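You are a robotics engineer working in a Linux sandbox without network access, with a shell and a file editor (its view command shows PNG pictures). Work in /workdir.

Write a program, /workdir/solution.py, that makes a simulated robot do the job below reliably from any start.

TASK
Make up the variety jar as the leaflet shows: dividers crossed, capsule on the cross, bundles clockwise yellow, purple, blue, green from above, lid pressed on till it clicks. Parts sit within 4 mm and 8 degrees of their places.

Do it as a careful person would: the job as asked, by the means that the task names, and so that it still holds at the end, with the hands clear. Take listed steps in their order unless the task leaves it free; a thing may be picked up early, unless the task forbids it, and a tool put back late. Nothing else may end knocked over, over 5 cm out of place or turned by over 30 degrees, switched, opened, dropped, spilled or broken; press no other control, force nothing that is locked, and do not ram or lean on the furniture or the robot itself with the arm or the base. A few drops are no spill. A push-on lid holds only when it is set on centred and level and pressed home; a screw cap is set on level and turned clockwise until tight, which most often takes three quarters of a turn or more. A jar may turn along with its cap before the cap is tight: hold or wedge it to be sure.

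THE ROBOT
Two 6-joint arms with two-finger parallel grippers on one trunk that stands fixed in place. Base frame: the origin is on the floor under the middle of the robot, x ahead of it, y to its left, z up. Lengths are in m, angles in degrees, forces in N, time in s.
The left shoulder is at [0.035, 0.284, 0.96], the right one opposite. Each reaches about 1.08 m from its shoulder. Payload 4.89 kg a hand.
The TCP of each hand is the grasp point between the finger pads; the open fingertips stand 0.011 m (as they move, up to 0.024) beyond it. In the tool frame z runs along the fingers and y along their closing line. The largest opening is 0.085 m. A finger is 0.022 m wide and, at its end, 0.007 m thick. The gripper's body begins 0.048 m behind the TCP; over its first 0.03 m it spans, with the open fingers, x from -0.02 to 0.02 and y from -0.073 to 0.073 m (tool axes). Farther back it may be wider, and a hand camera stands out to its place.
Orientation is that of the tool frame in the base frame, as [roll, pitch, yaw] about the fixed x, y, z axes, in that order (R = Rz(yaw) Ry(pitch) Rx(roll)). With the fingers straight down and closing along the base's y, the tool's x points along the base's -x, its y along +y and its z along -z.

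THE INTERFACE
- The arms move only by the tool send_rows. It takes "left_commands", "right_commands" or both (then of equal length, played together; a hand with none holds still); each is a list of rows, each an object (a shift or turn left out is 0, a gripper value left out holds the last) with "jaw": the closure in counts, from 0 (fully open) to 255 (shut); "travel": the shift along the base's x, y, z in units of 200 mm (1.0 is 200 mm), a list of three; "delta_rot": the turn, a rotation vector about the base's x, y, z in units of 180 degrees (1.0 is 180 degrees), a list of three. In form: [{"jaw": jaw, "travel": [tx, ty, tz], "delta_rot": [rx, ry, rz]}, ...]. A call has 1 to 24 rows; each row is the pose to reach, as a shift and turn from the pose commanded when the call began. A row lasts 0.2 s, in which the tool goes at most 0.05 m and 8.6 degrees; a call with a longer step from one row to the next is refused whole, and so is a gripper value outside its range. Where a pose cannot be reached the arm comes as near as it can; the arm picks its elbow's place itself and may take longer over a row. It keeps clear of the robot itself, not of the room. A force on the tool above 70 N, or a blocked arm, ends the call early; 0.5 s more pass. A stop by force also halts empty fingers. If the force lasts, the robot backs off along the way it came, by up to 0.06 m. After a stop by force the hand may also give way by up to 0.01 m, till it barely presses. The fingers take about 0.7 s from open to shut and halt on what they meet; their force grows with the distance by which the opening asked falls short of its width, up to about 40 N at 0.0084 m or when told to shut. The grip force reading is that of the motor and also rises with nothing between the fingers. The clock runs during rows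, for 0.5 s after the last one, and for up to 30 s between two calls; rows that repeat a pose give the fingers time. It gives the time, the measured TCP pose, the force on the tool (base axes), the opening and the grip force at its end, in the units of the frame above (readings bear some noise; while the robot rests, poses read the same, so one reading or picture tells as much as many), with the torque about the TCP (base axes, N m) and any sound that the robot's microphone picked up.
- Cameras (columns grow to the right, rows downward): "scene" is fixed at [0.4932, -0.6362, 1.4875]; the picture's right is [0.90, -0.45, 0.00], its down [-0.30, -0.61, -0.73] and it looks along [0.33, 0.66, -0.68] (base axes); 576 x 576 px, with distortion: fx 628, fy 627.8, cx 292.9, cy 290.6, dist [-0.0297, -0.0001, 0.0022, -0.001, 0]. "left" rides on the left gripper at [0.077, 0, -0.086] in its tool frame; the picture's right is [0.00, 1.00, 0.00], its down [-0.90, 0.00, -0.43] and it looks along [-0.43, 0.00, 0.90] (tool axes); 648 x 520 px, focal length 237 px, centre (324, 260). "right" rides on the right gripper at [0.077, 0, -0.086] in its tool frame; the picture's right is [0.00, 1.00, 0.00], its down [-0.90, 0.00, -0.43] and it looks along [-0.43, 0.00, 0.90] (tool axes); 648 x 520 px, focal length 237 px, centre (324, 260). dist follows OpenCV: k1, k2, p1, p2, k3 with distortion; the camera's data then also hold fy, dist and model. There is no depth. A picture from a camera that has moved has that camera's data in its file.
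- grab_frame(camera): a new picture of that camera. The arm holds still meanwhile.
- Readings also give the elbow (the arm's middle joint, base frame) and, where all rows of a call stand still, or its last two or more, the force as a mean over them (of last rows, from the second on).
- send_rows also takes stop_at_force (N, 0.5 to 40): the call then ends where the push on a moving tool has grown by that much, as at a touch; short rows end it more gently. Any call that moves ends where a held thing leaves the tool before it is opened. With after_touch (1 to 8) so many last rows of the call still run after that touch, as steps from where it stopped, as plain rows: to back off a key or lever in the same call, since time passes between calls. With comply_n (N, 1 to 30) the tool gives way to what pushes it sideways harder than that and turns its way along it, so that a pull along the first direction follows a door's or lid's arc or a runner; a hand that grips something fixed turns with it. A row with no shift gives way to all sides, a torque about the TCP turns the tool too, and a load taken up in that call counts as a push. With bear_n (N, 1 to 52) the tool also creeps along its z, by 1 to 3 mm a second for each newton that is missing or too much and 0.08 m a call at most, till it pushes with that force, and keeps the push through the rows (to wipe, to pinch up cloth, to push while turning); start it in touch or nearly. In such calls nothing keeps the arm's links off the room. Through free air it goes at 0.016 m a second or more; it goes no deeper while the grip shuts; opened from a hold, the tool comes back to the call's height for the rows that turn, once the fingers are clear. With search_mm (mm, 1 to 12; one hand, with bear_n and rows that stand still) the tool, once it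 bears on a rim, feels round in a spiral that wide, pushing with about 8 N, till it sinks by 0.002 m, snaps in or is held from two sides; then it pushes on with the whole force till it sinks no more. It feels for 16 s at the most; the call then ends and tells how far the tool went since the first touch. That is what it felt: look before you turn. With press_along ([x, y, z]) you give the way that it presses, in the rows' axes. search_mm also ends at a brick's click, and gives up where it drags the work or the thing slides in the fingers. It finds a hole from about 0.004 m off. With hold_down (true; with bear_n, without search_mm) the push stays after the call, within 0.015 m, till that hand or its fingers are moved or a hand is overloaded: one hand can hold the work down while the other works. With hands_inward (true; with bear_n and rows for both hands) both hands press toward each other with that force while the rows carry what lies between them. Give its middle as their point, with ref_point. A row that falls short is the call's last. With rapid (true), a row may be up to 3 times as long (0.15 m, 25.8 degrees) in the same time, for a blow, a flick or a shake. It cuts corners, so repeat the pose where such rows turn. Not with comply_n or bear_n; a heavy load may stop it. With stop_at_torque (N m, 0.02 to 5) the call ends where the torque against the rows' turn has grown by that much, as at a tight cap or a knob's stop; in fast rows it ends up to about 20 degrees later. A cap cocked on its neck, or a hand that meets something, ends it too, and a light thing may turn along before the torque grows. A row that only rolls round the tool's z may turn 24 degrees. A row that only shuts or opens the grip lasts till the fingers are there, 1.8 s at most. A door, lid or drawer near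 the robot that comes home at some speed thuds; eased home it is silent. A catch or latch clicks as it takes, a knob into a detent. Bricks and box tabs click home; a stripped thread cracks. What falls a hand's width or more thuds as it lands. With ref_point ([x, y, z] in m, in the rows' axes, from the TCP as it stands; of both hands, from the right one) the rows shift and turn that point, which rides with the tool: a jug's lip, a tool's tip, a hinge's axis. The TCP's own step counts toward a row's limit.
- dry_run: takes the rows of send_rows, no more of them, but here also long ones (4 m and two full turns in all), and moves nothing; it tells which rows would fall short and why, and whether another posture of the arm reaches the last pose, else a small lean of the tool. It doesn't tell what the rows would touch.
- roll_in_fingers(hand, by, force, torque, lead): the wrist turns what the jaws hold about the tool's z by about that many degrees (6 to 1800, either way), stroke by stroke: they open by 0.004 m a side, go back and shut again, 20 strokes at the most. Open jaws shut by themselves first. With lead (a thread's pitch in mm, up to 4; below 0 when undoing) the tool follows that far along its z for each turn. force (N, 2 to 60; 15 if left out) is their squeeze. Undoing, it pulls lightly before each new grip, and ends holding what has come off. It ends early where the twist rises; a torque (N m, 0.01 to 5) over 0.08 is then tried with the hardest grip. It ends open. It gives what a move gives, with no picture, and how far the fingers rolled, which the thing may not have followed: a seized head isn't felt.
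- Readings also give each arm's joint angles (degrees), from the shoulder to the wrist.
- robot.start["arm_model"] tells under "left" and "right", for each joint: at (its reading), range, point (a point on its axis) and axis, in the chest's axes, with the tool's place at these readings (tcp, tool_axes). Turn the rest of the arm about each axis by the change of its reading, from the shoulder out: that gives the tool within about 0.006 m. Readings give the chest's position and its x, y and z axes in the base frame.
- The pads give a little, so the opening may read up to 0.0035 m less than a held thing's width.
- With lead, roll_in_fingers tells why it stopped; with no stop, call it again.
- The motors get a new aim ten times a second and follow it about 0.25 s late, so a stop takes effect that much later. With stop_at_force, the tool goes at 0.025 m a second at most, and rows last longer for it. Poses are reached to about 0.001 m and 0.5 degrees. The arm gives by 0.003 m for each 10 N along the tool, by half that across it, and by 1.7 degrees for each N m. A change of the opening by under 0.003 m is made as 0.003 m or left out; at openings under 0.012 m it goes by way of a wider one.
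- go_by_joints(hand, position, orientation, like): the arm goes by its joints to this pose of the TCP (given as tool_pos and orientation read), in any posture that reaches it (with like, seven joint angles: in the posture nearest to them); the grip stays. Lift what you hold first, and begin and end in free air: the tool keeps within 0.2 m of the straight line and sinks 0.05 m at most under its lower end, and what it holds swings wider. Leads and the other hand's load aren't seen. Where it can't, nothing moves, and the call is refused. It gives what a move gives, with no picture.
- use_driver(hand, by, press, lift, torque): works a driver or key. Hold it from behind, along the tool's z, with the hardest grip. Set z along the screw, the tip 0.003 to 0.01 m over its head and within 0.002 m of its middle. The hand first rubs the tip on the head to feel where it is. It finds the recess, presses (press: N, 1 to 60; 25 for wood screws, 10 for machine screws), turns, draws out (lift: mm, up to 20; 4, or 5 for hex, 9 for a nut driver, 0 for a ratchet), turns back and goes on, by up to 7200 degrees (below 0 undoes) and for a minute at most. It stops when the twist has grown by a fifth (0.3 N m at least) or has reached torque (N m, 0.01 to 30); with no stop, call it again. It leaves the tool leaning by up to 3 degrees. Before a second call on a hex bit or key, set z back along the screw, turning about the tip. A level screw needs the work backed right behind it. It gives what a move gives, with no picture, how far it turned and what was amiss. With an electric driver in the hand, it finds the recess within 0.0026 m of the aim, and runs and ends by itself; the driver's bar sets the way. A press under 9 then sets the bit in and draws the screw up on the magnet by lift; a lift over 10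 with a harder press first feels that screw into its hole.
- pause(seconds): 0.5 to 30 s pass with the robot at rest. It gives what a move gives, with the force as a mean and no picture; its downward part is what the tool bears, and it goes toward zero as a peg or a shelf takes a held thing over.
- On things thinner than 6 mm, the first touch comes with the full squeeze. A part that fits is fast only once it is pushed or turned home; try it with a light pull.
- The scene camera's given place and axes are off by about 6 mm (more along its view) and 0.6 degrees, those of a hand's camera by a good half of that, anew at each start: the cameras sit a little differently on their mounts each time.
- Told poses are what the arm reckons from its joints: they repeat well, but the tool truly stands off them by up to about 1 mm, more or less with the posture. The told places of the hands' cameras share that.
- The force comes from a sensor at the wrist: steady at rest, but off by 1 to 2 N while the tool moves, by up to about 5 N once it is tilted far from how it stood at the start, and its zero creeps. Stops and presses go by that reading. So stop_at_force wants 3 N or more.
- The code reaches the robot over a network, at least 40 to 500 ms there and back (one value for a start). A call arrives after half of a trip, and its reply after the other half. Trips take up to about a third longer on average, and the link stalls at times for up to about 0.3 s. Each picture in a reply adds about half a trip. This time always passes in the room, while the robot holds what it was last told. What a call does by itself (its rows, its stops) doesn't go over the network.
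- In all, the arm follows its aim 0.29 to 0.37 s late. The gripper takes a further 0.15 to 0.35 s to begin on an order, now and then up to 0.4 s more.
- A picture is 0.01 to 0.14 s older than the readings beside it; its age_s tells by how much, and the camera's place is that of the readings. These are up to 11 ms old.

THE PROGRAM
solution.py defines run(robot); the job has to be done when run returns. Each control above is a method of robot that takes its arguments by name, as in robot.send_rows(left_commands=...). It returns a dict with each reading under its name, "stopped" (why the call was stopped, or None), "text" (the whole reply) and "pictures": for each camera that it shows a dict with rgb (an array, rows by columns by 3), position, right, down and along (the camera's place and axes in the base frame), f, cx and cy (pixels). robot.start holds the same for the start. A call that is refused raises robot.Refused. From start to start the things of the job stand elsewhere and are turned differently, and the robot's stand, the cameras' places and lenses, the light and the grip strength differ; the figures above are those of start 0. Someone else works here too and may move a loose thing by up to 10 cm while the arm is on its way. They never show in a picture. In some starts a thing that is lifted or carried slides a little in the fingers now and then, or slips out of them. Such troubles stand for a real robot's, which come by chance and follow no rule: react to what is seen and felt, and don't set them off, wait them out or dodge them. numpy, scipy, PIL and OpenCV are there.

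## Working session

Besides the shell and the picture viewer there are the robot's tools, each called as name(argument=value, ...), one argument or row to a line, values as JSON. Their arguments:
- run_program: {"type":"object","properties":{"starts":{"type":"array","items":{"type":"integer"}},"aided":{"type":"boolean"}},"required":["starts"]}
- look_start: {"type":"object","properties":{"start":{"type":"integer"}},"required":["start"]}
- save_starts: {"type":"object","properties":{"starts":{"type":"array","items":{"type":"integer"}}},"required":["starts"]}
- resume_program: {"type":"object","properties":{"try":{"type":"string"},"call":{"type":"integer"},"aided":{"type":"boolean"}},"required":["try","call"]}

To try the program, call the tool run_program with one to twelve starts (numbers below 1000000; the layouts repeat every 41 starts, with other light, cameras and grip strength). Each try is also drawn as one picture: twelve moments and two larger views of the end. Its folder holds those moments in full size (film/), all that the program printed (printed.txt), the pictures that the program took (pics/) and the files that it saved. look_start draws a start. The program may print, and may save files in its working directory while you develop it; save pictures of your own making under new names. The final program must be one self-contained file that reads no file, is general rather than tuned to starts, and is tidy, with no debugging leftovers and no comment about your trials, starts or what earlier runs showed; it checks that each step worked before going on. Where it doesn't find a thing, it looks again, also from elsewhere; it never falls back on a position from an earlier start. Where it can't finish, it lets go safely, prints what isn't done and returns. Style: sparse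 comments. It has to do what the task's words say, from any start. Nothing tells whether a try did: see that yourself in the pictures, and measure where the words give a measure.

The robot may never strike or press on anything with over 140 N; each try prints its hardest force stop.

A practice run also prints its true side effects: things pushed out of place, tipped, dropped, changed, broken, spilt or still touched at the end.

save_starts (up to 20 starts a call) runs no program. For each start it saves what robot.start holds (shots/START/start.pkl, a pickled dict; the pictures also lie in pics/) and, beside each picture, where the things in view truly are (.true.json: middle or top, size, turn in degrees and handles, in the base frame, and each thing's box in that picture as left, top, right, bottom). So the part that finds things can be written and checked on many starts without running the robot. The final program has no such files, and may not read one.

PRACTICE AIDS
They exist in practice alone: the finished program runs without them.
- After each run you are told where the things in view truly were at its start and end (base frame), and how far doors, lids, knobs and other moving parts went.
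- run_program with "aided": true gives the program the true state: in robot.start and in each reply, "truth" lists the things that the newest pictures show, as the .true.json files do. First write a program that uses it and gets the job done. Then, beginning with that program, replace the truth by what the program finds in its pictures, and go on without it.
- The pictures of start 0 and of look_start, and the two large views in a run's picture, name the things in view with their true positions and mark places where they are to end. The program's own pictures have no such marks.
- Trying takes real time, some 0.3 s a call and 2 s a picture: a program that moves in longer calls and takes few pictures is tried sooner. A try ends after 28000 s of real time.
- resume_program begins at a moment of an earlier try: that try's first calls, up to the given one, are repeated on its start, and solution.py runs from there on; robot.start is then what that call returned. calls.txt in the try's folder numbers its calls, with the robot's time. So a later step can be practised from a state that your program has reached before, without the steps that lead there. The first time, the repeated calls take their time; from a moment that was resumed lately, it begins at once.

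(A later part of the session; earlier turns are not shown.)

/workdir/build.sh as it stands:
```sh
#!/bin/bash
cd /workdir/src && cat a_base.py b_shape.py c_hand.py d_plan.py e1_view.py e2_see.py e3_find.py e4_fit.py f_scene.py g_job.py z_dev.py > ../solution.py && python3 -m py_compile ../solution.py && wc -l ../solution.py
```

```bash
cd /workdir && ./build.sh && wc -l solution.py src/*.py && cat src/g_job.py
```

```text
1505 ../solution.py
  1505 solution.py
    84 src/a_base.py
    61 src/b_shape.py
   159 src/c_hand.py
    54 src/d_plan.py
    91 src/e1_view.py
    56 src/e2_see.py
    57 src/e3_find.py
   212 src/e4_fit.py
   275 src/f_job_aided.py
   224 src/f_scene.py
   495 src/g_job.py
    39 src/x_drop.py
    38 src/x_exp.py
     6 src/x_fall.py
    10 src/x_fall2.py
    12 src/z_dev.py
  3378 total
def spiral(radius, step, bias=(0.0, 0.0)):
    """Offsets within the radius, the nearest to `bias` first."""
    count = round(radius / step)
    cells = grid((-count, count + 1), (-count, count + 1), 1).reshape(-1, 2) * step
    cells = cells[np.hypot(*cells.T) < 1.01 * radius]
    return cells[np.argsort(np.hypot(*(cells - bias).T) * cells.any(1), kind="stable")]


def card_grasps(hands):
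    return [Grasp(hand, 0, lean, offset, depth, 0.002) for hand in hands for lean in range(-10, 36, 5)
            for offset in (-0.008, 0, 0.008, 0.016, 0.024) for depth in (0.015, 0.024)]


class Job(Scene):
    def __init__(self, robot):
        super().__init__(robot)
        self.origin, self.clicked = None, False

    def from_above(self, name, headings, lift=0.06, slack=0.0):
        solids = [lambda p, solid=solid: solid(p) + slack for solid in self.obstacles(name)]
        return lambda grasp: ((h, [grasp.pose(self.tops[name] + z * UP, h) for z in (0, lift)], solids) for h in headings)

    def take(self, name, plan, opening, lift=0.06):
        """Grips the part by the plan's grasp; gives the grasp, the part's top and a picture of it in the fingers."""
        hand = plan(self.hands).hand
        self.inspect(hand)
        self.locate(name, hand)
        grasp = plan([hand])
        for rise in (lift, grasp.depth + 0.012):
            pose = grasp.pose(self.tops[name] + rise * UP, grasp.heading)
            if rise == lift:
                hand.travel(*pose, gap=opening)
            else:
                hand.approach(*pose, 5)
            if not self.unmoved(name, self.snap(hand, "pre_" + name)):
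                raise Trouble("it has moved")
        top = self.tops[name]
        self.origin = grasp.pose(top, grasp.heading)
        if not (hand.move(*self.origin, step=0.02, stop_at_force=6) and hand.grip(grasp.width)):
            hand.open(opening)
            raise Trouble("the fingers missed it")
        view = self.snap(hand, "grip_" + name)
        self.forget(name)
        hand.shift(lift * UP, step=0.02)
        return grasp, top, view

    def withdraw(self, hand):
        hand.move(hand.within_reach(point(hand.aim, max(0.945, hand.aim[2] + 0.02)), hand.aim_axes), step=0.015)

    def let_go(self, hand):
        """Sets a held part back where it came from, and lifts the hand clear."""
        if hand.held:
            position, axes = self.origin
            with suppress(Trouble):
                hand.travel(position + 0.03 * UP, axes, level=1.02)
                hand.lower(position[2] - 0.002, 3)
            hand.open(hand.gap + 0.016)
        self.withdraw(hand)

    def take_card(self, name, settings):
        def plan(hands):
            headings = [wrap(self.card_yaws[name]), wrap(self.card_yaws[name] + 180)]
            return best_grasp(card_grasps(hands), 0.03, self.from_above(name, headings, 0.045), settings)
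        return self.take(name, plan, 0.03, 0.045)[0] if name in self.tops else self.take_fallen(name, settings)

    def take_fallen(self, name, settings):
        """Slides a fallen divider till its top edge stands out over the table's edge or the rim, and scoops it up."""
        for _ in range(10):
            middle, axes = self.sight_fallen()
            outward = axes[:, 2] * (1 if name == FIRST else -1)
            NOTE("%.0f %.0f %.0f b%.0f t%.0f" % (*middle * 1000, bearing(outward), np.degrees(np.arccos(axes[2, 1]))))  # dev
            if abs(axes[2, 0]) < 0.1 and outward[2] > -0.1:
                with suppress(OutOfReach):
                    return self.scoop(middle - CARD / 2 * outward, outward, settings)
            if TABLE + 0.008 < middle[2] < CROSS_TOP:
                self.nudge(middle, axes)
            else:
                self.slide(middle, bearing(outward))
        raise Trouble("it cannot be picked up")

    def scoop(self, foot, outward, settings):
        """On the table, the lower finger tips the divider up about its far edge before the fingers shut."""
        slope = np.degrees(np.arcsin(outward[2]))
        tipped = max(0, (4 if foot[2] > CROSS_TOP else 40) - slope)
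        tilt, solids = turn("z", bearing(outward)) @ turn("y", 90 - slope - tipped), self.obstacles()

        def poses(grasp, heading):
            end, axes = grasp.pose(foot + (CARD - 0.0002 * tipped) * tilt @ UP, heading, tilt)
            start = end + CARD * (outward - tilt @ UP) - 0.012 * tilt[:, 0]
            return [(p, axes) for p in (start, start - 0.04 * axes[:, 2], end, point(end, 1.0))]

        grasps = [grasp for grasp in card_grasps(self.hands) if abs(grasp.offset) < 0.01]
        grasp = best_grasp(grasps, 0.04, lambda grasp: ((h, poses(grasp, h), solids) for h in (-90, 90)), settings)
        NOTE("scoop", grasp.hand.side, grasp.heading, grasp.lean, grasp.offset, grasp.depth)  # dev
        hand, (start, behind, self.origin, _) = grasp.hand, poses(grasp, grasp.heading)
        self.use(hand)
        hand.travel(*behind, gap=0.04)
        hand.approach(*start, 5)
        hand.move(*self.origin, step=0.008)
        self.snap(hand, "scoop")  # dev
        if not hand.grip(grasp.width):
            raise Trouble("the fingers missed it")
        return grasp

    def touch_down(self, strokes):
        """Lowers the fingertips for the best stroke; gives the hand and its pose at the stroke's end.

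        A stroke is a score, the fingers' gap, the fingertips' start and end, and their heading at each.
        """
        solids, options = self.obstacles(), [(-np.inf,)]
        for (score, gap, start, end, *headings), hand, lean in itertools.product(strokes, self.hands, (0, 10, 20)):
            poses = list(map(Grasp(hand, 0, lean, 0, 0, gap).pose, np.linspace(start, end, 4), np.linspace(*headings, 4)))
            score += min(merit(hand, [(p + 0.012 * UP, r)], gripper_points(gap), solids) for p, r in poses)
            options.append((score - lean / 10 - abs(sum(headings)) / 400, hand, gap, poses))
        best = max(options, key=lambda option: option[0])
        if best[0] == -np.inf:
            raise Trouble("it lies out of reach")
        _, hand, gap, ((position, axes), *_, end) = best
        self.use(hand)
        hand.travel(position + 0.025 * UP, axes, gap=gap)
        hand.lower(position[2], 3)
        return hand, (point(end[0], hand.aim[2]), end[1])

    def slide(self, middle, yaw):
        """Presses on a flat divider, draws it toward the robot and, if there is room, turns its top edge that way."""
        swing, start = np.clip(wrap(180 - yaw), -90, 90), middle - 0.005 * UP
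        if middle[2] > CROSS_TOP:
            end = point(self.jar - [0.027, 0], start[2])
        else:
            x = self.edge + (0.016 if abs(swing) < 20 else 0.06)
            ways = [np.linspace(start, [x, y, start[2]])[10:] for y in start[1] + np.arange(-0.14, 0.15, 0.02)]
            way = max(ways, key=lambda way: self.room(way).min() + self.room(way).mean() - 0.05 * np.ptp(way[:, 1]))
            if self.room(way).min() < 0.04:
                raise Trouble("it is hemmed in")
            end = way[-1]
        turning = [(5, FULL_GAP, start, end, h, h + swing) for h in wrap(yaw + np.arange(45, 360, 90))]
        hand, end = self.touch_down(turning + [(0, 0.0, start, (start + end) / 2, h, h) for h in HEADINGS])
        hand.bear(3 * [(hand.aim, hand.aim_axes)] + hand.path(end, step=0.015)[:21], 8)
        hand.lift_off(0.02)

    def nudge(self, middle, axes):
        """Pushes a divider by its edge off what it rests on, toward the robot if it can."""
        strokes = []
        for edge in middle + CARD_OUTLINE[::8] @ axes.T:
            way = point(unit(bearing(middle - edge)), 0)
            start, end, goal = edge - 0.02 * way, edge + 0.05 * way, middle + 0.05 * way
            floor = 0.0007 + (STAND_TOP if self.room(np.linspace(start, end)).min() < 0.014 else TABLE)
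            z = max(floor, edge[2] - 0.008)
            if z < edge[2] and goal[0] > self.edge + 0.05:
                score = 60 * self.room(goal[None])[0] + 200 * (edge[2] - z) - 1.5 * way[0]
                strokes += [(score, 0.0, point(start, z), point(end, z), h, h) for h in HEADINGS]
        hand, end = self.touch_down(strokes)
        NOTE("nudge %.0f" % bearing(end[0] - hand.aim))  # dev
        hand.move(*end, step=0.02, stop_at_force=6)
        hand.lift_off(0.02)

    def enter(self, hand, pose, along):
        """Brings a divider through the jar's mouth; gives the shift along its width that this took."""
        position, axes = pose(JAR_RIM + 0.025)
        hand.travel(position, axes, level=position[2])
        self.snap(hand, "over")  # dev
        for shift in np.outer([0, 0.002, -0.002, 0.004, -0.004, 0.007, -0.007], along):
            hand.move(position + shift, axes)
            if hand.follow([(p + shift, r) for p, r in map(pose, (JAR_RIM, JAR_RIM - 0.015))], stop_at_force=3):
                return shift
            hand.shift(0.005 * UP)
        raise Trouble("it does not pass the rim")

    def first_divider(self):
        """It goes in leaning toward the robot, so that it settles that way."""
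        def pose(grasp, heading, foot):
            sunk = (JAR_RIM - foot) / (JAR_RIM - JAR_FLOOR)
            tilt = turn("y", -10 + 7 * sunk)
            return grasp.pose(point(self.jar + [0.007 * sunk, 0], foot) + CARD * tilt @ UP, heading, tilt)

        def settings(grasp):
            for heading in (-90, 90):
                yield heading, [pose(grasp, heading, z) for z in (JAR_FLOOR + 0.001, 0.8, 0.85, JAR_RIM + 0.025)], \
                    [jar_wall(self.jar)]

        grasp = self.take_card(FIRST, settings)
        hand, heading = grasp.hand, grasp.goal_heading
        shift = self.enter(hand, lambda foot: pose(grasp, heading, foot), [0, 1, 0])
        poses = [pose(grasp, heading, z) for z in np.linspace(JAR_RIM - 0.025, JAR_FLOOR + 0.001, 9)]
        hand.follow([(p + shift, r) for p, r in poses], stop_at_force=3)
        if hand.position[2] > poses[-1][0][2] + grasp.depth:
            raise Trouble("it sticks in the jar")
        hand.open(0.013)
        hand.shift(0.03 * UP, step=0.005)

    def second_divider(self):
        """Short strokes against the leaning first divider stand that up till the slots mesh."""
        def pose(grasp, foot):
            return grasp.pose(point(self.jar, foot + CARD), 0)

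        def lowest(grasp):
            return JAR_FLOOR + grasp.depth + 0.006

        def settings(grasp):
            yield 0, [pose(grasp, z) for z in (lowest(grasp) - 0.003, JAR_RIM + 0.025)], [jar_wall(self.jar)]

        grasp = self.take_card(SECOND, settings)
        hand = grasp.hand
        shift = self.enter(hand, lambda foot: pose(grasp, foot), [1, 0, 0])
        goal, axes = pose(grasp, lowest(grasp))
        goal = goal + shift
        ahead = np.array([0.001, 0, 0]) * (-1 if fit_edge(self.inspect(hand), self.jar)[1][0] > self.jar[0] else 1)
        hand.move(point(goal, pose(grasp, 0.815)[0][2]), step=0.02, stop_at_force=3)
        hand.move(point(goal - 2 * ahead, hand.aim[2]))
        log = []  # dev
        for cycle in range(16):
            hand.lower(goal[2], 3)
            log.append(round(hand.position[2] - goal[2] + lowest(grasp), 3))  # dev
            if hand.position[2] < goal[2] + 0.004:
                break
            stroke = (1, -1, -3, -3, -1, 1, 3) if cycle else (-1, 1, 3)
            hand.follow([(point(goal + k * ahead, hand.position[2] + 0.0002), axes) for k in stroke])
        else:
            NOTE("mesh", np.array(log))  # dev
            raise Trouble("the slots do not mesh")
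        NOTE("mesh", len(log))  # dev
        hand.move(point(goal - 1.5 * ahead, hand.aim[2]))
        hand.open(0.013)

    def free_spot(self, near, but):
        cells = lift(grid((self.edge + 0.06, 0.82), (-0.4, 0.4), 0.01).reshape(-1, 2), 0.745)
        return cells[np.argmax(self.room(cells, but) - 0.1 * np.hypot(*(cells - near)[:, :2].T)), :2]

    def set_capsule_aside(self):
        """Takes it at a slant out of a cramped place and stands it in the open."""
        spot = point(self.free_spot(self.tops["capsule"], "capsule"), TOPS["capsule"])
        solids = self.obstacles("capsule")

        def pose(grasp, heading, rise):
            return replace(grasp, roll=grasp.roll / 2).pose(spot + rise * UP, heading)

        def settings(grasp):
            for heading in range(-150, 151, 30):
                yield heading, [pose(grasp, heading, rise) for rise in (0, 0.16)], solids

        def plan(hands):
            grasps = [Grasp(hand, 0, lean, offset, 0.008, 0.018, roll) for hand in hands for lean in range(-10, 56, 5)
                      for offset in (-0.0075, 0, 0.0075) for roll in (0, 15, -15, 29, -29)]
            return best_grasp(grasps, 0.03, self.from_above("capsule", range(-175, 180, 5), slack=0.003), settings)

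        grasp = self.take("capsule", plan, 0.03)[0]
        NOTE(grasp.hand.side, grasp.heading, grasp.lean, grasp.roll, grasp.offset, grasp.hand.gap)  # dev
        grasp.hand.travel(*pose(grasp, grasp.goal_heading, 0.015))
        grasp.hand.lower(grasp.hand.aim[2] - 0.022, 3)
        grasp.hand.open(0.034)
        self.withdraw(grasp.hand)
        self.tops["capsule"] = spot

    def capsule(self):
        def settings(grasp):
            for heading in (-45, 0, 45):
                yield heading, [grasp.pose(point(self.jar, z), heading) for z in (0.866, 0.925)], [jar_wall(self.jar)]

        def plan(hands):
            grasps = [Grasp(hand, 0, lean, 0, 0.012, 0.018) for hand in hands for lean in range(-10, 26, 5)]
            return best_grasp(grasps, 0.036, self.from_above("capsule", range(-165, 180, 15)), settings)

        try:
            self.locate("capsule", self.nearer(self.tops["capsule"]))
            plan(self.hands)
        except OutOfReach:
            self.set_capsule_aside()
        grasp, top, view = self.take("capsule", plan, 0.032)
        hand = grasp.hand
        cross, yaw = self.needed_cross(hand)
        heading = grasp.goal_heading + wrap(grasp.heading + yaw - slit_yaw(view, top) - grasp.goal_heading, 90)
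        resting = point(cross, CROSS_TOP + CAPSULE_HEIGHT)
        hand.travel(*grasp.pose(resting + 0.05 * UP, heading))
        for twist in (0, 4, -4):
            hand.move(*grasp.pose(resting + 0.016 * UP, heading))
            view = self.snap(hand, "near_capsule")
            sights = {slide: fit_disc(view, resting + (0.016 - slide) * UP, 0.001)
                      for slide in np.arange(-0.004, 0.0111, 0.001)}
            slide = max(sights, key=lambda slide: sights[slide][0])
            heading += wrap(yaw - slit_yaw(view, point(sights[slide][1], resting[2] + 0.016 - slide)), 90)
            for offset in spiral(0.0025, 0.0011):
                position, axes = grasp.pose(resting + point(offset, slide), heading + twist)
                hand.move(position + 0.0025 * UP, axes)
                hand.sink(position[2] - CAPSULE_SLOT - 0.002, 4)
                if hand.position[2] < position[2] - 0.007:
                    NOTE("peck", twist, offset * 1000, "slide %.0f sunk %.1f" % (slide * 1000, (position[2] - hand.position[2]) * 1000))  # dev
                    hand.open(0.028)
                    self.straighten(hand)
                    return
                hand.move(position + 0.0025 * UP)
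        raise Trouble("it does not slip onto the cross")

    def straighten(self, hand):
        """Turns the cross square by the capsule, round which the open fingers stand."""
        position, axes = hand.aim, hand.aim_axes
        for _ in range(3):
            self.withdraw(hand)
            self.inside = None
            cross, yaw = self.needed_cross(hand)
            if abs(yaw) < 3:
                return
            NOTE("straighten", yaw)  # dev
            hand.travel(position, axes, gap=0.028)
            if hand.grip(2 * CAPSULE_RADIUS):
                axes = turn("z", -yaw) @ axes
                hand.move(position, axes)
            hand.open(0.028)

    def needed_cross(self, hand):
        cross = self.cross(hand)
        if cross is None:
            raise Trouble("the dividers are not crossed")
        return cross

    def quarter(self, colour, hand):
        """The spot in a bundle's quarter that is as far from the dividers as from the wall."""
        cross, yaw = self.needed_cross(hand)
        outward = turn("z", yaw)[:2, :2] @ QUARTERS[colour]
        reach = JAR_INNER - BUNDLE_RADIUS - (cross - self.jar) @ outward / np.sqrt(2)
        return cross + outward * (reach + BUNDLE_RADIUS + 0.001) / (1 + np.sqrt(2))

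    def bundle(self, colour):
        """The fingers do not fit into the jar beside it, so it slides down the last part of the way."""
        def settings(grasp):
            spot = self.jar + 0.022 * np.array(QUARTERS[colour])
            for heading in range(-90, 91, 15):
                yield heading, [grasp.pose(point(spot, z), heading) for z in (0.915, 1.02)], \
                    [cylinder(self.jar, JAR_OUTER, JAR_RIM)]

        def plan(hands):
            grasps = [Grasp(hand, 0, lean, 0, 0.018, 0.0375) for hand in hands for lean in range(0, 36, 5)]
            return best_grasp(grasps, 0.06, self.from_above(colour, range(-90, 91, 15)), settings)

        spot = self.quarter(colour, plan(self.hands).hand)
        grasp = self.take(colour, plan, 0.06)[0]
        hand, outward = grasp.hand, np.array(QUARTERS[colour])
        high, axes = grasp.pose(point(spot, JAR_RIM + BUNDLE_HEIGHT + 0.022), grasp.goal_heading)
        low = grasp.pose(point(spot, JAR_RIM + 0.003 + grasp.depth + 0.011 * np.sin(np.radians(grasp.lean))), 0)[0][2]
        hand.travel(high, axes, level=high[2])
        self.snap(hand, "over")  # dev
        offset = np.zeros(2)
        for depth, bias in ((high[2] - 0.035, -0.001 * outward), (low, 0.001 * outward)):
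            for step in offset + spiral(0.0045, 0.0015, bias):
                hand.move(point(high[:2] + step, hand.aim[2]))
                if hand.lower(depth, 3):
                    if step.any(): NOTE("bundle search", round(depth, 3), step * 1000)  # dev
                    offset = step
                    break
                hand.shift(0.003 * UP)
            else:
                raise Trouble("it does not go into its quarter")
        hand.open(hand.gap + 0.001)
        hand.open(0.046)
        self.centre_bundles()

    def sight_bundle(self, colour, hand):
        """The middle of the bundle in that quarter and the shift to its place; None if it is not there."""
        goal = (self.quarter(colour, hand) + self.jar + 0.022 * np.array(QUARTERS[colour])) / 2
        score, middle = fit_crimps(self.inspect(hand), point(goal, BUNDLE_SEAT), 0.007)
        return (middle, goal - middle) if score > 0.28 else None

    def centre_bundles(self):
        for sense in (0, 1, -1, 1, -1):
            hand, self.inside = self.out[0], None
            self.withdraw(hand)
            sights = list(filter(None, (self.sight_bundle(colour, hand) for colour in QUARTERS)))
            if not any(self.walk(middle, shift, sense) for middle, shift in sights if np.linalg.norm(shift) > STRAY):
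                return

    def walk(self, middle, shift, sense):
        """Shifts a bundle in the jar: the shut fingertips press beside its middle and turn it about that spot."""
        hand, shape, options = self.nearer(middle), gripper_points(0.0), []
        solids = [jar_wall(self.jar), cylinder(self.jar, CAPSULE_RADIUS - 0.001, CAPSULE_SEAT - 0.003)]
        for lean in (0, 5, 10, 15, 20):
            touch = np.array([0.011 * (lean > 0), 0, tip_length(0.0)])
            for angle, arm, heading in itertools.product(range(0, 360, 15), (0.009, 0.012), range(-75, 76, 15)):
                way = shift @ unit(angle + 90)
                if abs(way) > 0.6 * np.linalg.norm(shift):
                    swing = np.clip(np.degrees((1.4 if lean else 1.15) * way / arm), -25, 25)
                    pivot = point(middle - arm * unit(angle), BUNDLE_SEAT)
                    turns = [attitude(heading + swing * t, lean) for t in np.linspace(0, 1, 7)]
                    poses = [(pivot - axes @ touch, axes) for axes in turns]
                    room = min(merit(hand, [pose], shape, solids) for pose in poses[::6])
                    options.append((room + (10 * abs(way) + sense * way) / np.linalg.norm(shift) + 100 * arm, poses))
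            score, poses = max(options, key=lambda option: option[0])
            if score > -np.inf:
                break
        else:
            return False
        NOTE("walk", (middle - self.jar) * 1000, shift * 1000, "%.1f" % score, lean, sense, np.round(bearing(middle - poses[0][0][:2])), np.round([heading_of(poses[k][1]) for k in (0, -1)]))  # dev
        self.use(hand)
        position, axes = poses[0]
        hand.travel(position + 0.008 * UP, axes, gap=0.0)
        if not hand.lower(position[2] - 0.004, 3):
            hand.bear(poses, 6)
        hand.lift_off(0.014)
        return True

    def lid(self):
        seat = LID_SEAT + LID_HEIGHT

        def settings(grasp):
            for heading in range(-90, 91, 15):
                yield heading, [grasp.pose(point(self.jar, z), heading) for z in (seat, 0.95)], \
                    [cylinder(self.jar, JAR_OUTER, JAR_RIM)]

        def plan(hands):
            grasps = [Grasp(hand, 0, lean, 0, 0.018, 0.0253) for hand in hands for lean in range(0, 26, 5)]
            return best_grasp(grasps, 0.05, self.from_above("lid", range(-90, 91, 15)), settings)

        grasp = self.take("lid", plan, 0.05)[0]
        hand = grasp.hand
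        position, axes = grasp.pose(point(self.jar, seat), grasp.goal_heading)
        hand.travel(position + 0.038 * UP, axes)
        self.snap(hand, "over")  # dev
        for offset in spiral(0.003, 0.0015):
            hand.move(point(position[:2] + offset, hand.aim[2]))
            hand.heard = ""
            hand.lower(position[2] - 0.025, 3)
            NOTE("%.1f" % ((hand.position - position)[2] * 1000))  # dev
            for force, rows in ((19, 5), (30, 10)):
                with suppress(Trouble):
                    hand.bear(rows * [(hand.aim, hand.aim_axes)], force)
                self.clicked = "snap" in hand.heard
                if self.clicked:
                    NOTE("lid", offset * 1000, force, "%.1f" % ((hand.position - position)[2] * 1000))  # dev
                    hand.open(0.045)
                    hand.lift_off(0.035)
                    return
            NOTE("lid no", offset * 1000, "%.1f" % ((hand.position - position)[2] * 1000), hand.force)  # dev
            hand.lift_off(0.03)
        raise Trouble("it does not click home")

    def in_place(self, name, hand):
        """Whether the part shows in its place in the jar."""
        if name == "lid":
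            view = self.look(hand, point(self.jar, 1.08), tag="inside")
            top, miss = fit_upright(view, "warm", LID_OUTLINE, point(self.jar, LID_SEAT + LID_HEIGHT), 0.01)
            return self.clicked and miss < 2 and np.linalg.norm(top[:2] - self.jar) < 0.005
        view = self.inspect(hand)
        if name == FIRST:
            score, middle, yaw = fit_edge(view, self.jar)
            return score > 0.13 and abs(yaw - 90) < 7
        cross = self.cross(hand)
        if cross is None:
            return False
        if name == SECOND:
            return abs(cross[1]) < 7
        if name == "capsule":
            return fit_disc(view, point(cross[0], CAPSULE_SEAT), 0.002)[0] > 0.15
        return self.sight_bundle(name, hand) is not None

    def find(self, name):
        """Looks for a part whose place is not known. A divider that is not in the stand may have fallen."""
        if name in self.tops or name in CARDS and self.locate_card(name):
            return
        self.survey()
        if name not in self.tops and name not in CARDS:
            raise Trouble("it was not found")

    def place(self, name, step):
        for _ in range(8):
            try:
                self.find(name)
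                step()
            except Trouble as trouble:
                print(f"{name}: {trouble}")
                if isinstance(trouble, OutOfReach):
                    self.forget(name)
            with suppress(Trouble):
                hand, self.inside = self.out[0], None
                self.let_go(hand)
                if name not in self.tops and self.in_place(name, hand):
                    self.placed.append(name)
                    return
        raise Trouble("too many attempts")

    def run(self):
        steps = {FIRST: self.first_divider, SECOND: self.second_divider, "capsule": self.capsule,
                 **{colour: partial(self.bundle, colour) for colour in QUARTERS},
                 "lid": self.lid}
        try:
            self.calibrate()
            for name, step in steps.items():
                self.place(name, step)
        except Trouble as trouble:
            print(f"Stopped ({trouble}). Not done:", ", ".join(name for name in steps if name not in self.placed))
        with suppress(Trouble):
            self.use(None)


def run(robot):
    Job(robot).run()
```

```bash
cd /workdir && cat src/a_base.py src/b_shape.py src/c_hand.py src/d_plan.py src/z_dev.py
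```

```text
"""Makes up the variety jar: crossed dividers, capsule, four bundles and the lid."""
import itertools
from contextlib import suppress
from dataclasses import dataclass, replace
from functools import cache, cached_property, partial

import cv2
import numpy as np
from scipy.ndimage import distance_transform_edt, gaussian_filter, map_coordinates, maximum_filter1d
from scipy.optimize import least_squares
from scipy.spatial.transform import Rotation

UP = np.array([0.0, 0.0, 1.0])

# Heights above the floor and sizes of the parts, in m.
TABLE = 0.740
JAR_FLOOR, JAR_RIM, JAR_INNER, JAR_OUTER = 0.750, 0.888, 0.0525, 0.0545
HOLDER_TOP, HOLDER_RADIUS, JAR_SETBACK = 0.770, 0.0745, 0.2
CARD, CARD_TOP, STAND_TOP = 0.101, 0.849, 0.770
CROSS_TOP = JAR_FLOOR + CARD
CAPSULE_RADIUS, CAPSULE_HEIGHT, CAPSULE_SLOT = 0.009, 0.024, 0.009
BUNDLE_RADIUS, BUNDLE_HEIGHT, BUNDLE_TOP = 0.019, 0.110, 0.854
LID_RADIUS, LID_HEIGHT, KNOB_RADIUS = 0.0555, 0.034, 0.0128
CAPSULE_SEAT, BUNDLE_SEAT, LID_SEAT = CROSS_TOP + CAPSULE_HEIGHT - CAPSULE_SLOT, JAR_FLOOR + BUNDLE_HEIGHT, 0.877
STRAY = 0.0022
CARDS = FIRST, SECOND = "slot-up divider", "slot-down divider"
QUARTERS = {"purple": (1, 1), "blue": (1, -1), "green": (-1, -1), "yellow": (-1, 1)}

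FULL_GAP = 0.0852
CRUISE = 0.96
UPPER_ARM, FOREARM = 0.425, 0.392
CAMERA = np.array([0.077, 0.0, -0.086])


class Trouble(Exception):
    """A step could not be done."""


class OutOfReach(Trouble):
    """No grasp will do."""


def unit(degrees):
    return np.array([np.cos(np.radians(degrees)), np.sin(np.radians(degrees))])


def bearing(vector):
    return np.degrees(np.arctan2(vector[1], vector[0]))


def wrap(degrees, period=360.0):
    return (degrees + period / 2) % period - period / 2


def point(xy, z):
    return np.array([xy[0], xy[1], z], float)


def turn(axis, degrees):
    (cos, sin), matrix = unit(degrees), np.eye(3)
    i, j = {"x": (1, 2), "y": (2, 0), "z": (0, 1)}[axis]
    matrix[[i, i, j, j], [i, j, i, j]] = cos, -sin, sin, cos
    return matrix


def angle_between(axes, others):
    return np.degrees(Rotation.from_matrix(axes @ others.T).magnitude())


def attitude(heading, lean=0.0):
    """Fingers down, tipped by `lean` toward `heading` and closing across it."""
    return turn("z", heading) @ turn("y", 180 - lean)


def heading_of(axes):
    _, _, z, w = Rotation.from_matrix(axes @ turn("y", 180)).as_quat()
    return wrap(2 * bearing([w, z]))


def tip_length(gap):
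    """How far the fingertips stand beyond the TCP."""
    return np.sqrt(0.0575 ** 2 - (gap / 2 - 0.0057) ** 2) - 0.033


def box_points(xs, ys, zs, spacing=0.007):
    ticks = [np.linspace(a, b, 2 + int(abs(b - a) / spacing)) for a, b in (xs, ys, zs)]
    grid = np.stack(np.meshgrid(*ticks, indexing="ij"), -1)
    skin = np.ones(grid.shape[:3], bool)
    skin[1:-1, 1:-1, 1:-1] = False
    return grid[skin]


@cache
def gripper_points(gap):
    """Points on the outside of the gripper and its camera, in the tool frame."""
    tip, face = tip_length(gap), gap / 2
    knuckle = 0.062 + 0.011 * gap / FULL_GAP
    depths = [tip, tip - 0.007, tip - 0.008, tip - 0.047, tip - 0.056, -0.060, -0.078]
    across = [face + 0.007, face + 0.007, face + 0.013, face + 0.031, face + 0.036, knuckle, knuckle]
    along = [0.011, 0.011, 0.0135, 0.0135, 0.0135, 0.018, 0.020]
    parts = []
    for z in np.arange(tip, -0.079, -0.004):
        x, y = (np.interp(-z, np.negative(depths), v) for v in (along, across))
        parts.append(box_points((-x, x), (-y, y), (z, z), 0.012))
    ring = np.array([unit(a) for a in range(0, 360, 15)])
    parts += [np.c_[0.043 * ring, np.full(len(ring), z)] for z in np.arange(-0.074, -0.2, -0.012)]
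    parts.append(box_points((0.060, 0.098), (-0.017, 0.017), (-0.115, -0.078), 0.012))
    parts.append(box_points((-0.062, -0.04), (-0.018, 0.018), (-0.125, -0.084), 0.012))
    return np.unique(np.vstack(parts), axis=0)


def finger_corners(gap):
    """The corners of each fingertip and of the links behind it, in the tool frame."""
    tip, face = tip_length(gap), gap / 2
    for side in (-1, 1):
        pad = [(x, side * (face + y), tip + z) for x in (-0.011, 0.011) for y, z in
               ((0, 0), (0.007, 0), (0.014, -0.008), (0, -0.038), (0.026, -0.038))]
        link = [(x, side * (face + y), tip + z) for x in (-0.016, 0.016) for y, z in
                ((0, -0.036), (0.03, -0.036), (0.04, -0.06), (-0.012, -0.07))]
        yield from (np.array(pad), np.array(link))


def cylinder(centre, radius, top):
    return lambda p: np.maximum(np.hypot(*(p[:, :2] - centre).T) - radius, p[:, 2] - top)


def block(centre, yaw, half, top):
    axes = np.array([unit(yaw), unit(yaw + 90)]).T
    return lambda p: np.maximum((abs((p[:, :2] - centre) @ axes) - half).max(1), p[:, 2] - top)


def jar_wall(centre):
    return lambda p: np.maximum(JAR_INNER - np.hypot(*(p[:, :2] - centre).T), p[:, 2] - JAR_RIM)


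def board(start, end, slope=29.0, top=1.01):
    """The leaflet, leaning away from the robot behind its lower edge."""
    length = np.linalg.norm(end - start)
    along = (end - start) / length
    front = np.array([-along[1], along[0]]) * np.sign(along[1])
    normal = point(front * np.cos(np.radians(slope)), np.sin(np.radians(slope)))
    return lambda p: np.max([(p - point(start, TABLE)) @ normal, p[:, 2] - top,
                             abs((p[:, :2] - start) @ along - length / 2) - length / 2], 0)


class Hand:
    def __init__(self, robot, side):
        self.robot, self.side = robot, side
        self.inward = -1 if side == "left" else 1
        self.base = np.add(robot.start["chest position"], robot.start["arm_model"][side]["point"][0])
        self.mount, self.table_colour = np.zeros(6), None
        self.held = self.reserve = 0.0
        self.heard = ""
        self.read(robot.start)
        self.aim, self.aim_axes = self.position, self.axes

    def read(self, reply):
        self.position = np.array(reply[self.side + "_tool_pos"])
        self.axes = Rotation.from_euler("xyz", reply[self.side + "_orientation"], degrees=True).as_matrix()
        self.force = np.array(reply[self.side + "_force"])
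        self.gap = reply[self.side + "_finger_gap"]
        self.heard += str(reply.get("heard") or "")

    def wrist(self, position, axes):
        """The reach to spare at a pose (below 0 if out of range) and the middles of the wrist's joints."""
        last = position - 0.242 * axes[:, 2]
        offset = (last - self.base)[:2]
        swing = bearing(offset) - self.inward * np.degrees(np.arcsin(min(1, 0.134 / np.hypot(*offset))))
        normal = point(unit(swing + 90), 0)
        link = np.cross(axes[:, 2], normal)
        link /= np.linalg.norm(link)
        middle = last - 0.1 * link
        first = middle - self.inward * 0.134 * normal
        arm = first - self.base
        length = np.linalg.norm(arm)
        bend = np.arccos(min(1, (FOREARM ** 2 + length ** 2 - UPPER_ARM ** 2) / (2 * FOREARM * length)))
        pitch = np.degrees(np.arccos(arm[2] / length) + bend) + bearing([link[:2] @ unit(swing), link[2]])
        twist = bearing([-link @ axes[:, 0], link @ axes[:, 1]])
        free = pitch < 266 and abs(twist) < 160 and abs(heading_of(axes) - swing) < 170
        return (UPPER_ARM + FOREARM - self.reserve - length if free else -1), np.array([last, middle, first])

    def spare(self, position, axes):
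        return self.wrist(position, axes)[0]

    def clearance(self, position, axes, shape, obstacles):
        points, joints = position + shape @ axes.T, self.wrist(position, axes)[1]
        return min(min(solid(points).min(), solid(joints).min() - 0.06) for solid in obstacles)

    def send(self, poses, gap=None, **options):
        """Sends one call's rows; gives why it was stopped, if it was."""
        jaw = {} if gap is None else {"jaw": int(round(np.clip(255 * (1 - gap / FULL_GAP), 0, 255)))}
        rows = [{"travel": ((p - self.aim) / 0.2).tolist(),
                 "delta_rot": (Rotation.from_matrix(r @ self.aim_axes.T).as_rotvec() / np.pi).tolist(), **jaw}
                for p, r in poses]
        try:
            reply = self.robot.send_rows(**{self.side + "_commands": rows}, **options)
        except self.robot.Refused as refusal:
            raise Trouble(f"a move was refused: {refusal}") from refusal
        self.read(reply)
        LOG(self, reply, poses[-1], options)  # dev
        (aim, axes), stopped = poses[-1], reply["stopped"]
        if stopped or np.linalg.norm(self.position - aim) > (0.008 if options else 0.003):
            self.aim = self.position
        else:
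            self.aim = aim if options else aim + (self.position - aim) / 4
        self.aim_axes = self.axes if angle_between(self.axes, axes) > (0.8 if stopped else 1.5) else axes
        if self.held and (self.gap < self.held / 2 or "left the tool" in str(stopped)):
            self.held = 0.0
            raise Trouble("it slipped out of the fingers")
        return stopped

    def follow(self, poses, gap=None, **options):
        """Runs through the poses; False if a touch ended the move."""
        for first in range(0, len(poses), 20):
            chunk = poses[first:first + 20]
            if stopped := self.send(chunk, gap, **options):
                if options:
                    return False
                raise Trouble("the arm was stopped: " + stopped)
            if np.linalg.norm(self.position - chunk[-1][0]) > 0.008 or angle_between(self.axes, chunk[-1][1]) > 4:
                self.reserve += 0.004
                raise Trouble("the arm fell short")
        return True

    def path(self, *goals, step=0.04):
        """Poses along straight legs; the heading turns without passing the wrist's stop."""
        poses, (p0, r0) = [], (self.aim, self.aim_axes)
        for p1, r1 in goals:
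            swing = heading_of(r1) - heading_of(r0)
            rest = Rotation.from_matrix(turn("z", -swing) @ r1 @ r0.T).as_rotvec()
            angle = np.hypot(swing, np.degrees(np.linalg.norm(rest)))
            count = max(1, int(np.ceil(max(np.linalg.norm(p1 - p0) / step, angle / 7.5) - 0.02)))
            poses += [(p0 + (p1 - p0) * t, turn("z", swing * t) @ Rotation.from_rotvec(rest * t).as_matrix() @ r0)
                      for t in np.arange(1, count + 1) / count]
            p0, r0 = p1, r1
        return poses

    def move(self, position, axes=None, step=0.04, gap=None, **options):
        axes = self.aim_axes if axes is None else axes
        return self.follow(self.path((np.asarray(position, float), axes), step=step), gap, **options)

    def shift(self, vector, **options):
        return self.move(self.aim + vector, **options)

    def open(self, gap):
        self.held = 0.0
        self.follow([(self.aim, self.aim_axes)], gap)

    def grip(self, width):
        """Shuts the fingers; True if they hold something of about that width."""
        self.follow([(self.aim, self.aim_axes)], 0.0)
        if 0.94 * width - 0.0009 < self.gap < 1.4 * width + 0.0005:
            self.held = width
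        return self.held > 0

    def within_reach(self, position, axes, spare=0.012):
        """The position, drawn toward the arm's base as far as need be."""
        inward = point(unit(bearing(self.base - position)), 0)
        options = (position + drawn * inward for drawn in np.arange(0, 0.2, 0.003))
        return next((option for option in options if self.spare(option, axes) > spare), position)

    def travel(self, position, axes, level=CRUISE, gap=None):
        """Rises to `level`, crosses over and comes gently down to the pose."""
        descends = position[2] < level - 0.002
        above = self.within_reach(point(position, level), axes) if descends else position
        rise = [(self.within_reach(point(self.aim, level), self.aim_axes), self.aim_axes)]
        poses = self.path(*(rise if self.aim[2] < level - 0.002 else ()), (above, axes), step=0.035)
        poses = [(self.within_reach(p, r, 0.004), r) for p, r in poses[:-1]] + poses[-1:]
        self.follow(self.path(*poses, step=0.045), gap)
        if descends:
            self.approach(position, axes, 8)

    def approach(self, position, axes, force):
        if not self.move(position, axes, step=0.02, stop_at_force=force):
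            raise Trouble("something is in the way")

    def lower(self, z, force=4.0):
        """Goes down to the height, or till it touches; True if it got there freely."""
        rest = self.force[2]
        arrived = self.move(point(self.aim, z), step=0.02, stop_at_force=force)
        return arrived and self.force[2] - rest < 0.75 * force

    def sink(self, z, force):
        """Lowers again after each touch, as long as that gains depth."""
        before = np.inf
        while self.position[2] < before - 0.0005:
            before = self.position[2]
            if self.lower(z, force):
                return

    def bear(self, poses, force):
        """Runs through the poses while pressing down."""
        self.send(poses, bear_n=force, press_along=[0, 0, -1])
        self.aim = self.position

    def lift_off(self, height):
        """Rises after bearing down; part of the way goes into the arm's give."""
        self.send([(self.aim + part * height * UP, self.aim_axes) for part in (0.5, 1)])
        self.aim = self.position

    def park(self):
        self.travel(np.array([0.45, -0.48 * self.inward, 1.1]), attitude(0), level=1.02, gap=FULL_GAP)


@dataclass
class Grasp:
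    """A way to take a part by its top and to set it into the jar."""
    hand: Hand
    heading: float
    lean: float
    offset: float
    depth: float
    width: float
    roll: float = 0.0
    goal_heading: float = 0.0

    @property
    def soundness(self):
        return self.depth / 0.012 - abs(self.lean) / 30 - abs(self.roll) / 8 - abs(self.offset) / 0.03

    def pose(self, top, heading, tilt=np.eye(3)):
        """The tool's pose when the middle of the held part's top is at `top`."""
        axes = tilt @ attitude(heading, self.lean) @ turn("x", self.roll)
        inside = tilt @ point(self.offset * unit(heading), -self.depth)
        reach = tip_length(self.width) - self.depth * abs(np.sin(np.radians(self.roll)))
        return top + inside - reach * axes[:, 2], axes


def merit(hand, poses, shape, obstacles):
    """Rates poses, the first of them the lowest, by reach and clearance: 4 at best, -inf if they will not do."""
    spare = min(hand.spare(*pose) for pose in poses)
    clear = hand.clearance(*poses[0], shape, obstacles) if spare > 0.006 else 0
    return min(spare, 0.025) / 0.025 + 3 * min(clear, 0.014) / 0.014 if clear > 0.003 else -np.inf


def best_grasp(grasps, opening, takings, settings):
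    """Picks the grasp that suits both the taking and the setting down.

    `takings(grasp)` and `settings(grasp)` yield headings, each with the poses needed and the obstacles about.
    """
    def rate(grasp, options, shape):
        return max((merit(grasp.hand, poses, shape, solids) - abs(h) / 400, h) for h, poses, solids in options(grasp))

    wide, narrow = (gripper_points(gap) for gap in (opening, grasps[0].width + 0.012))
    best, best_score = None, -np.inf
    for grasp in sorted(grasps, key=lambda grasp: -grasp.soundness):
        if grasp.soundness + 8 < best_score:
            break
        taking, heading = rate(grasp, takings, wide)
        if grasp.soundness + taking + 4 > best_score:
            setting, goal = rate(grasp, settings, narrow)
            if grasp.soundness + taking + setting > best_score:
                best, best_score = replace(grasp, heading=heading, goal_heading=goal), grasp.soundness + taking + setting
    if best is None:
        raise OutOfReach("no grasp reaches it")
    return best


import pickle as _pk
_n = [0]
np.set_printoptions(precision=3, suppress=True)
def NOTE(*a): print(*a, end="; ")
def LOG(hand, reply, pose, options):
    s = reply["stopped"]
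    if s and "changed by as much" not in str(s) and (hand.held or "left the tool" not in s): print("   !", hand.side, s[:62], hand.position, hand.gap, "t", reply["t"])
    if reply.get("heard") and "snap" not in str(reply["heard"]): print("   heard", reply["heard"], reply["t"])
def SAVE(hand, o, tag):
    _n[0] += 1
    pic = dict(o["pictures"][hand.side]); pic["png"] = cv2.imencode(".png", pic.pop("rgb"))[1]
    _pk.dump(dict(pic=pic, p=hand.position, R=hand.axes, gap=hand.gap, side=hand.side, mount=hand.mount, tc=hand.table_colour, truth=o.get("truth")), open(f"{_n[0]:03d}_{hand.side}_{tag.replace(' divider', '')}.pkl", "wb"))
```

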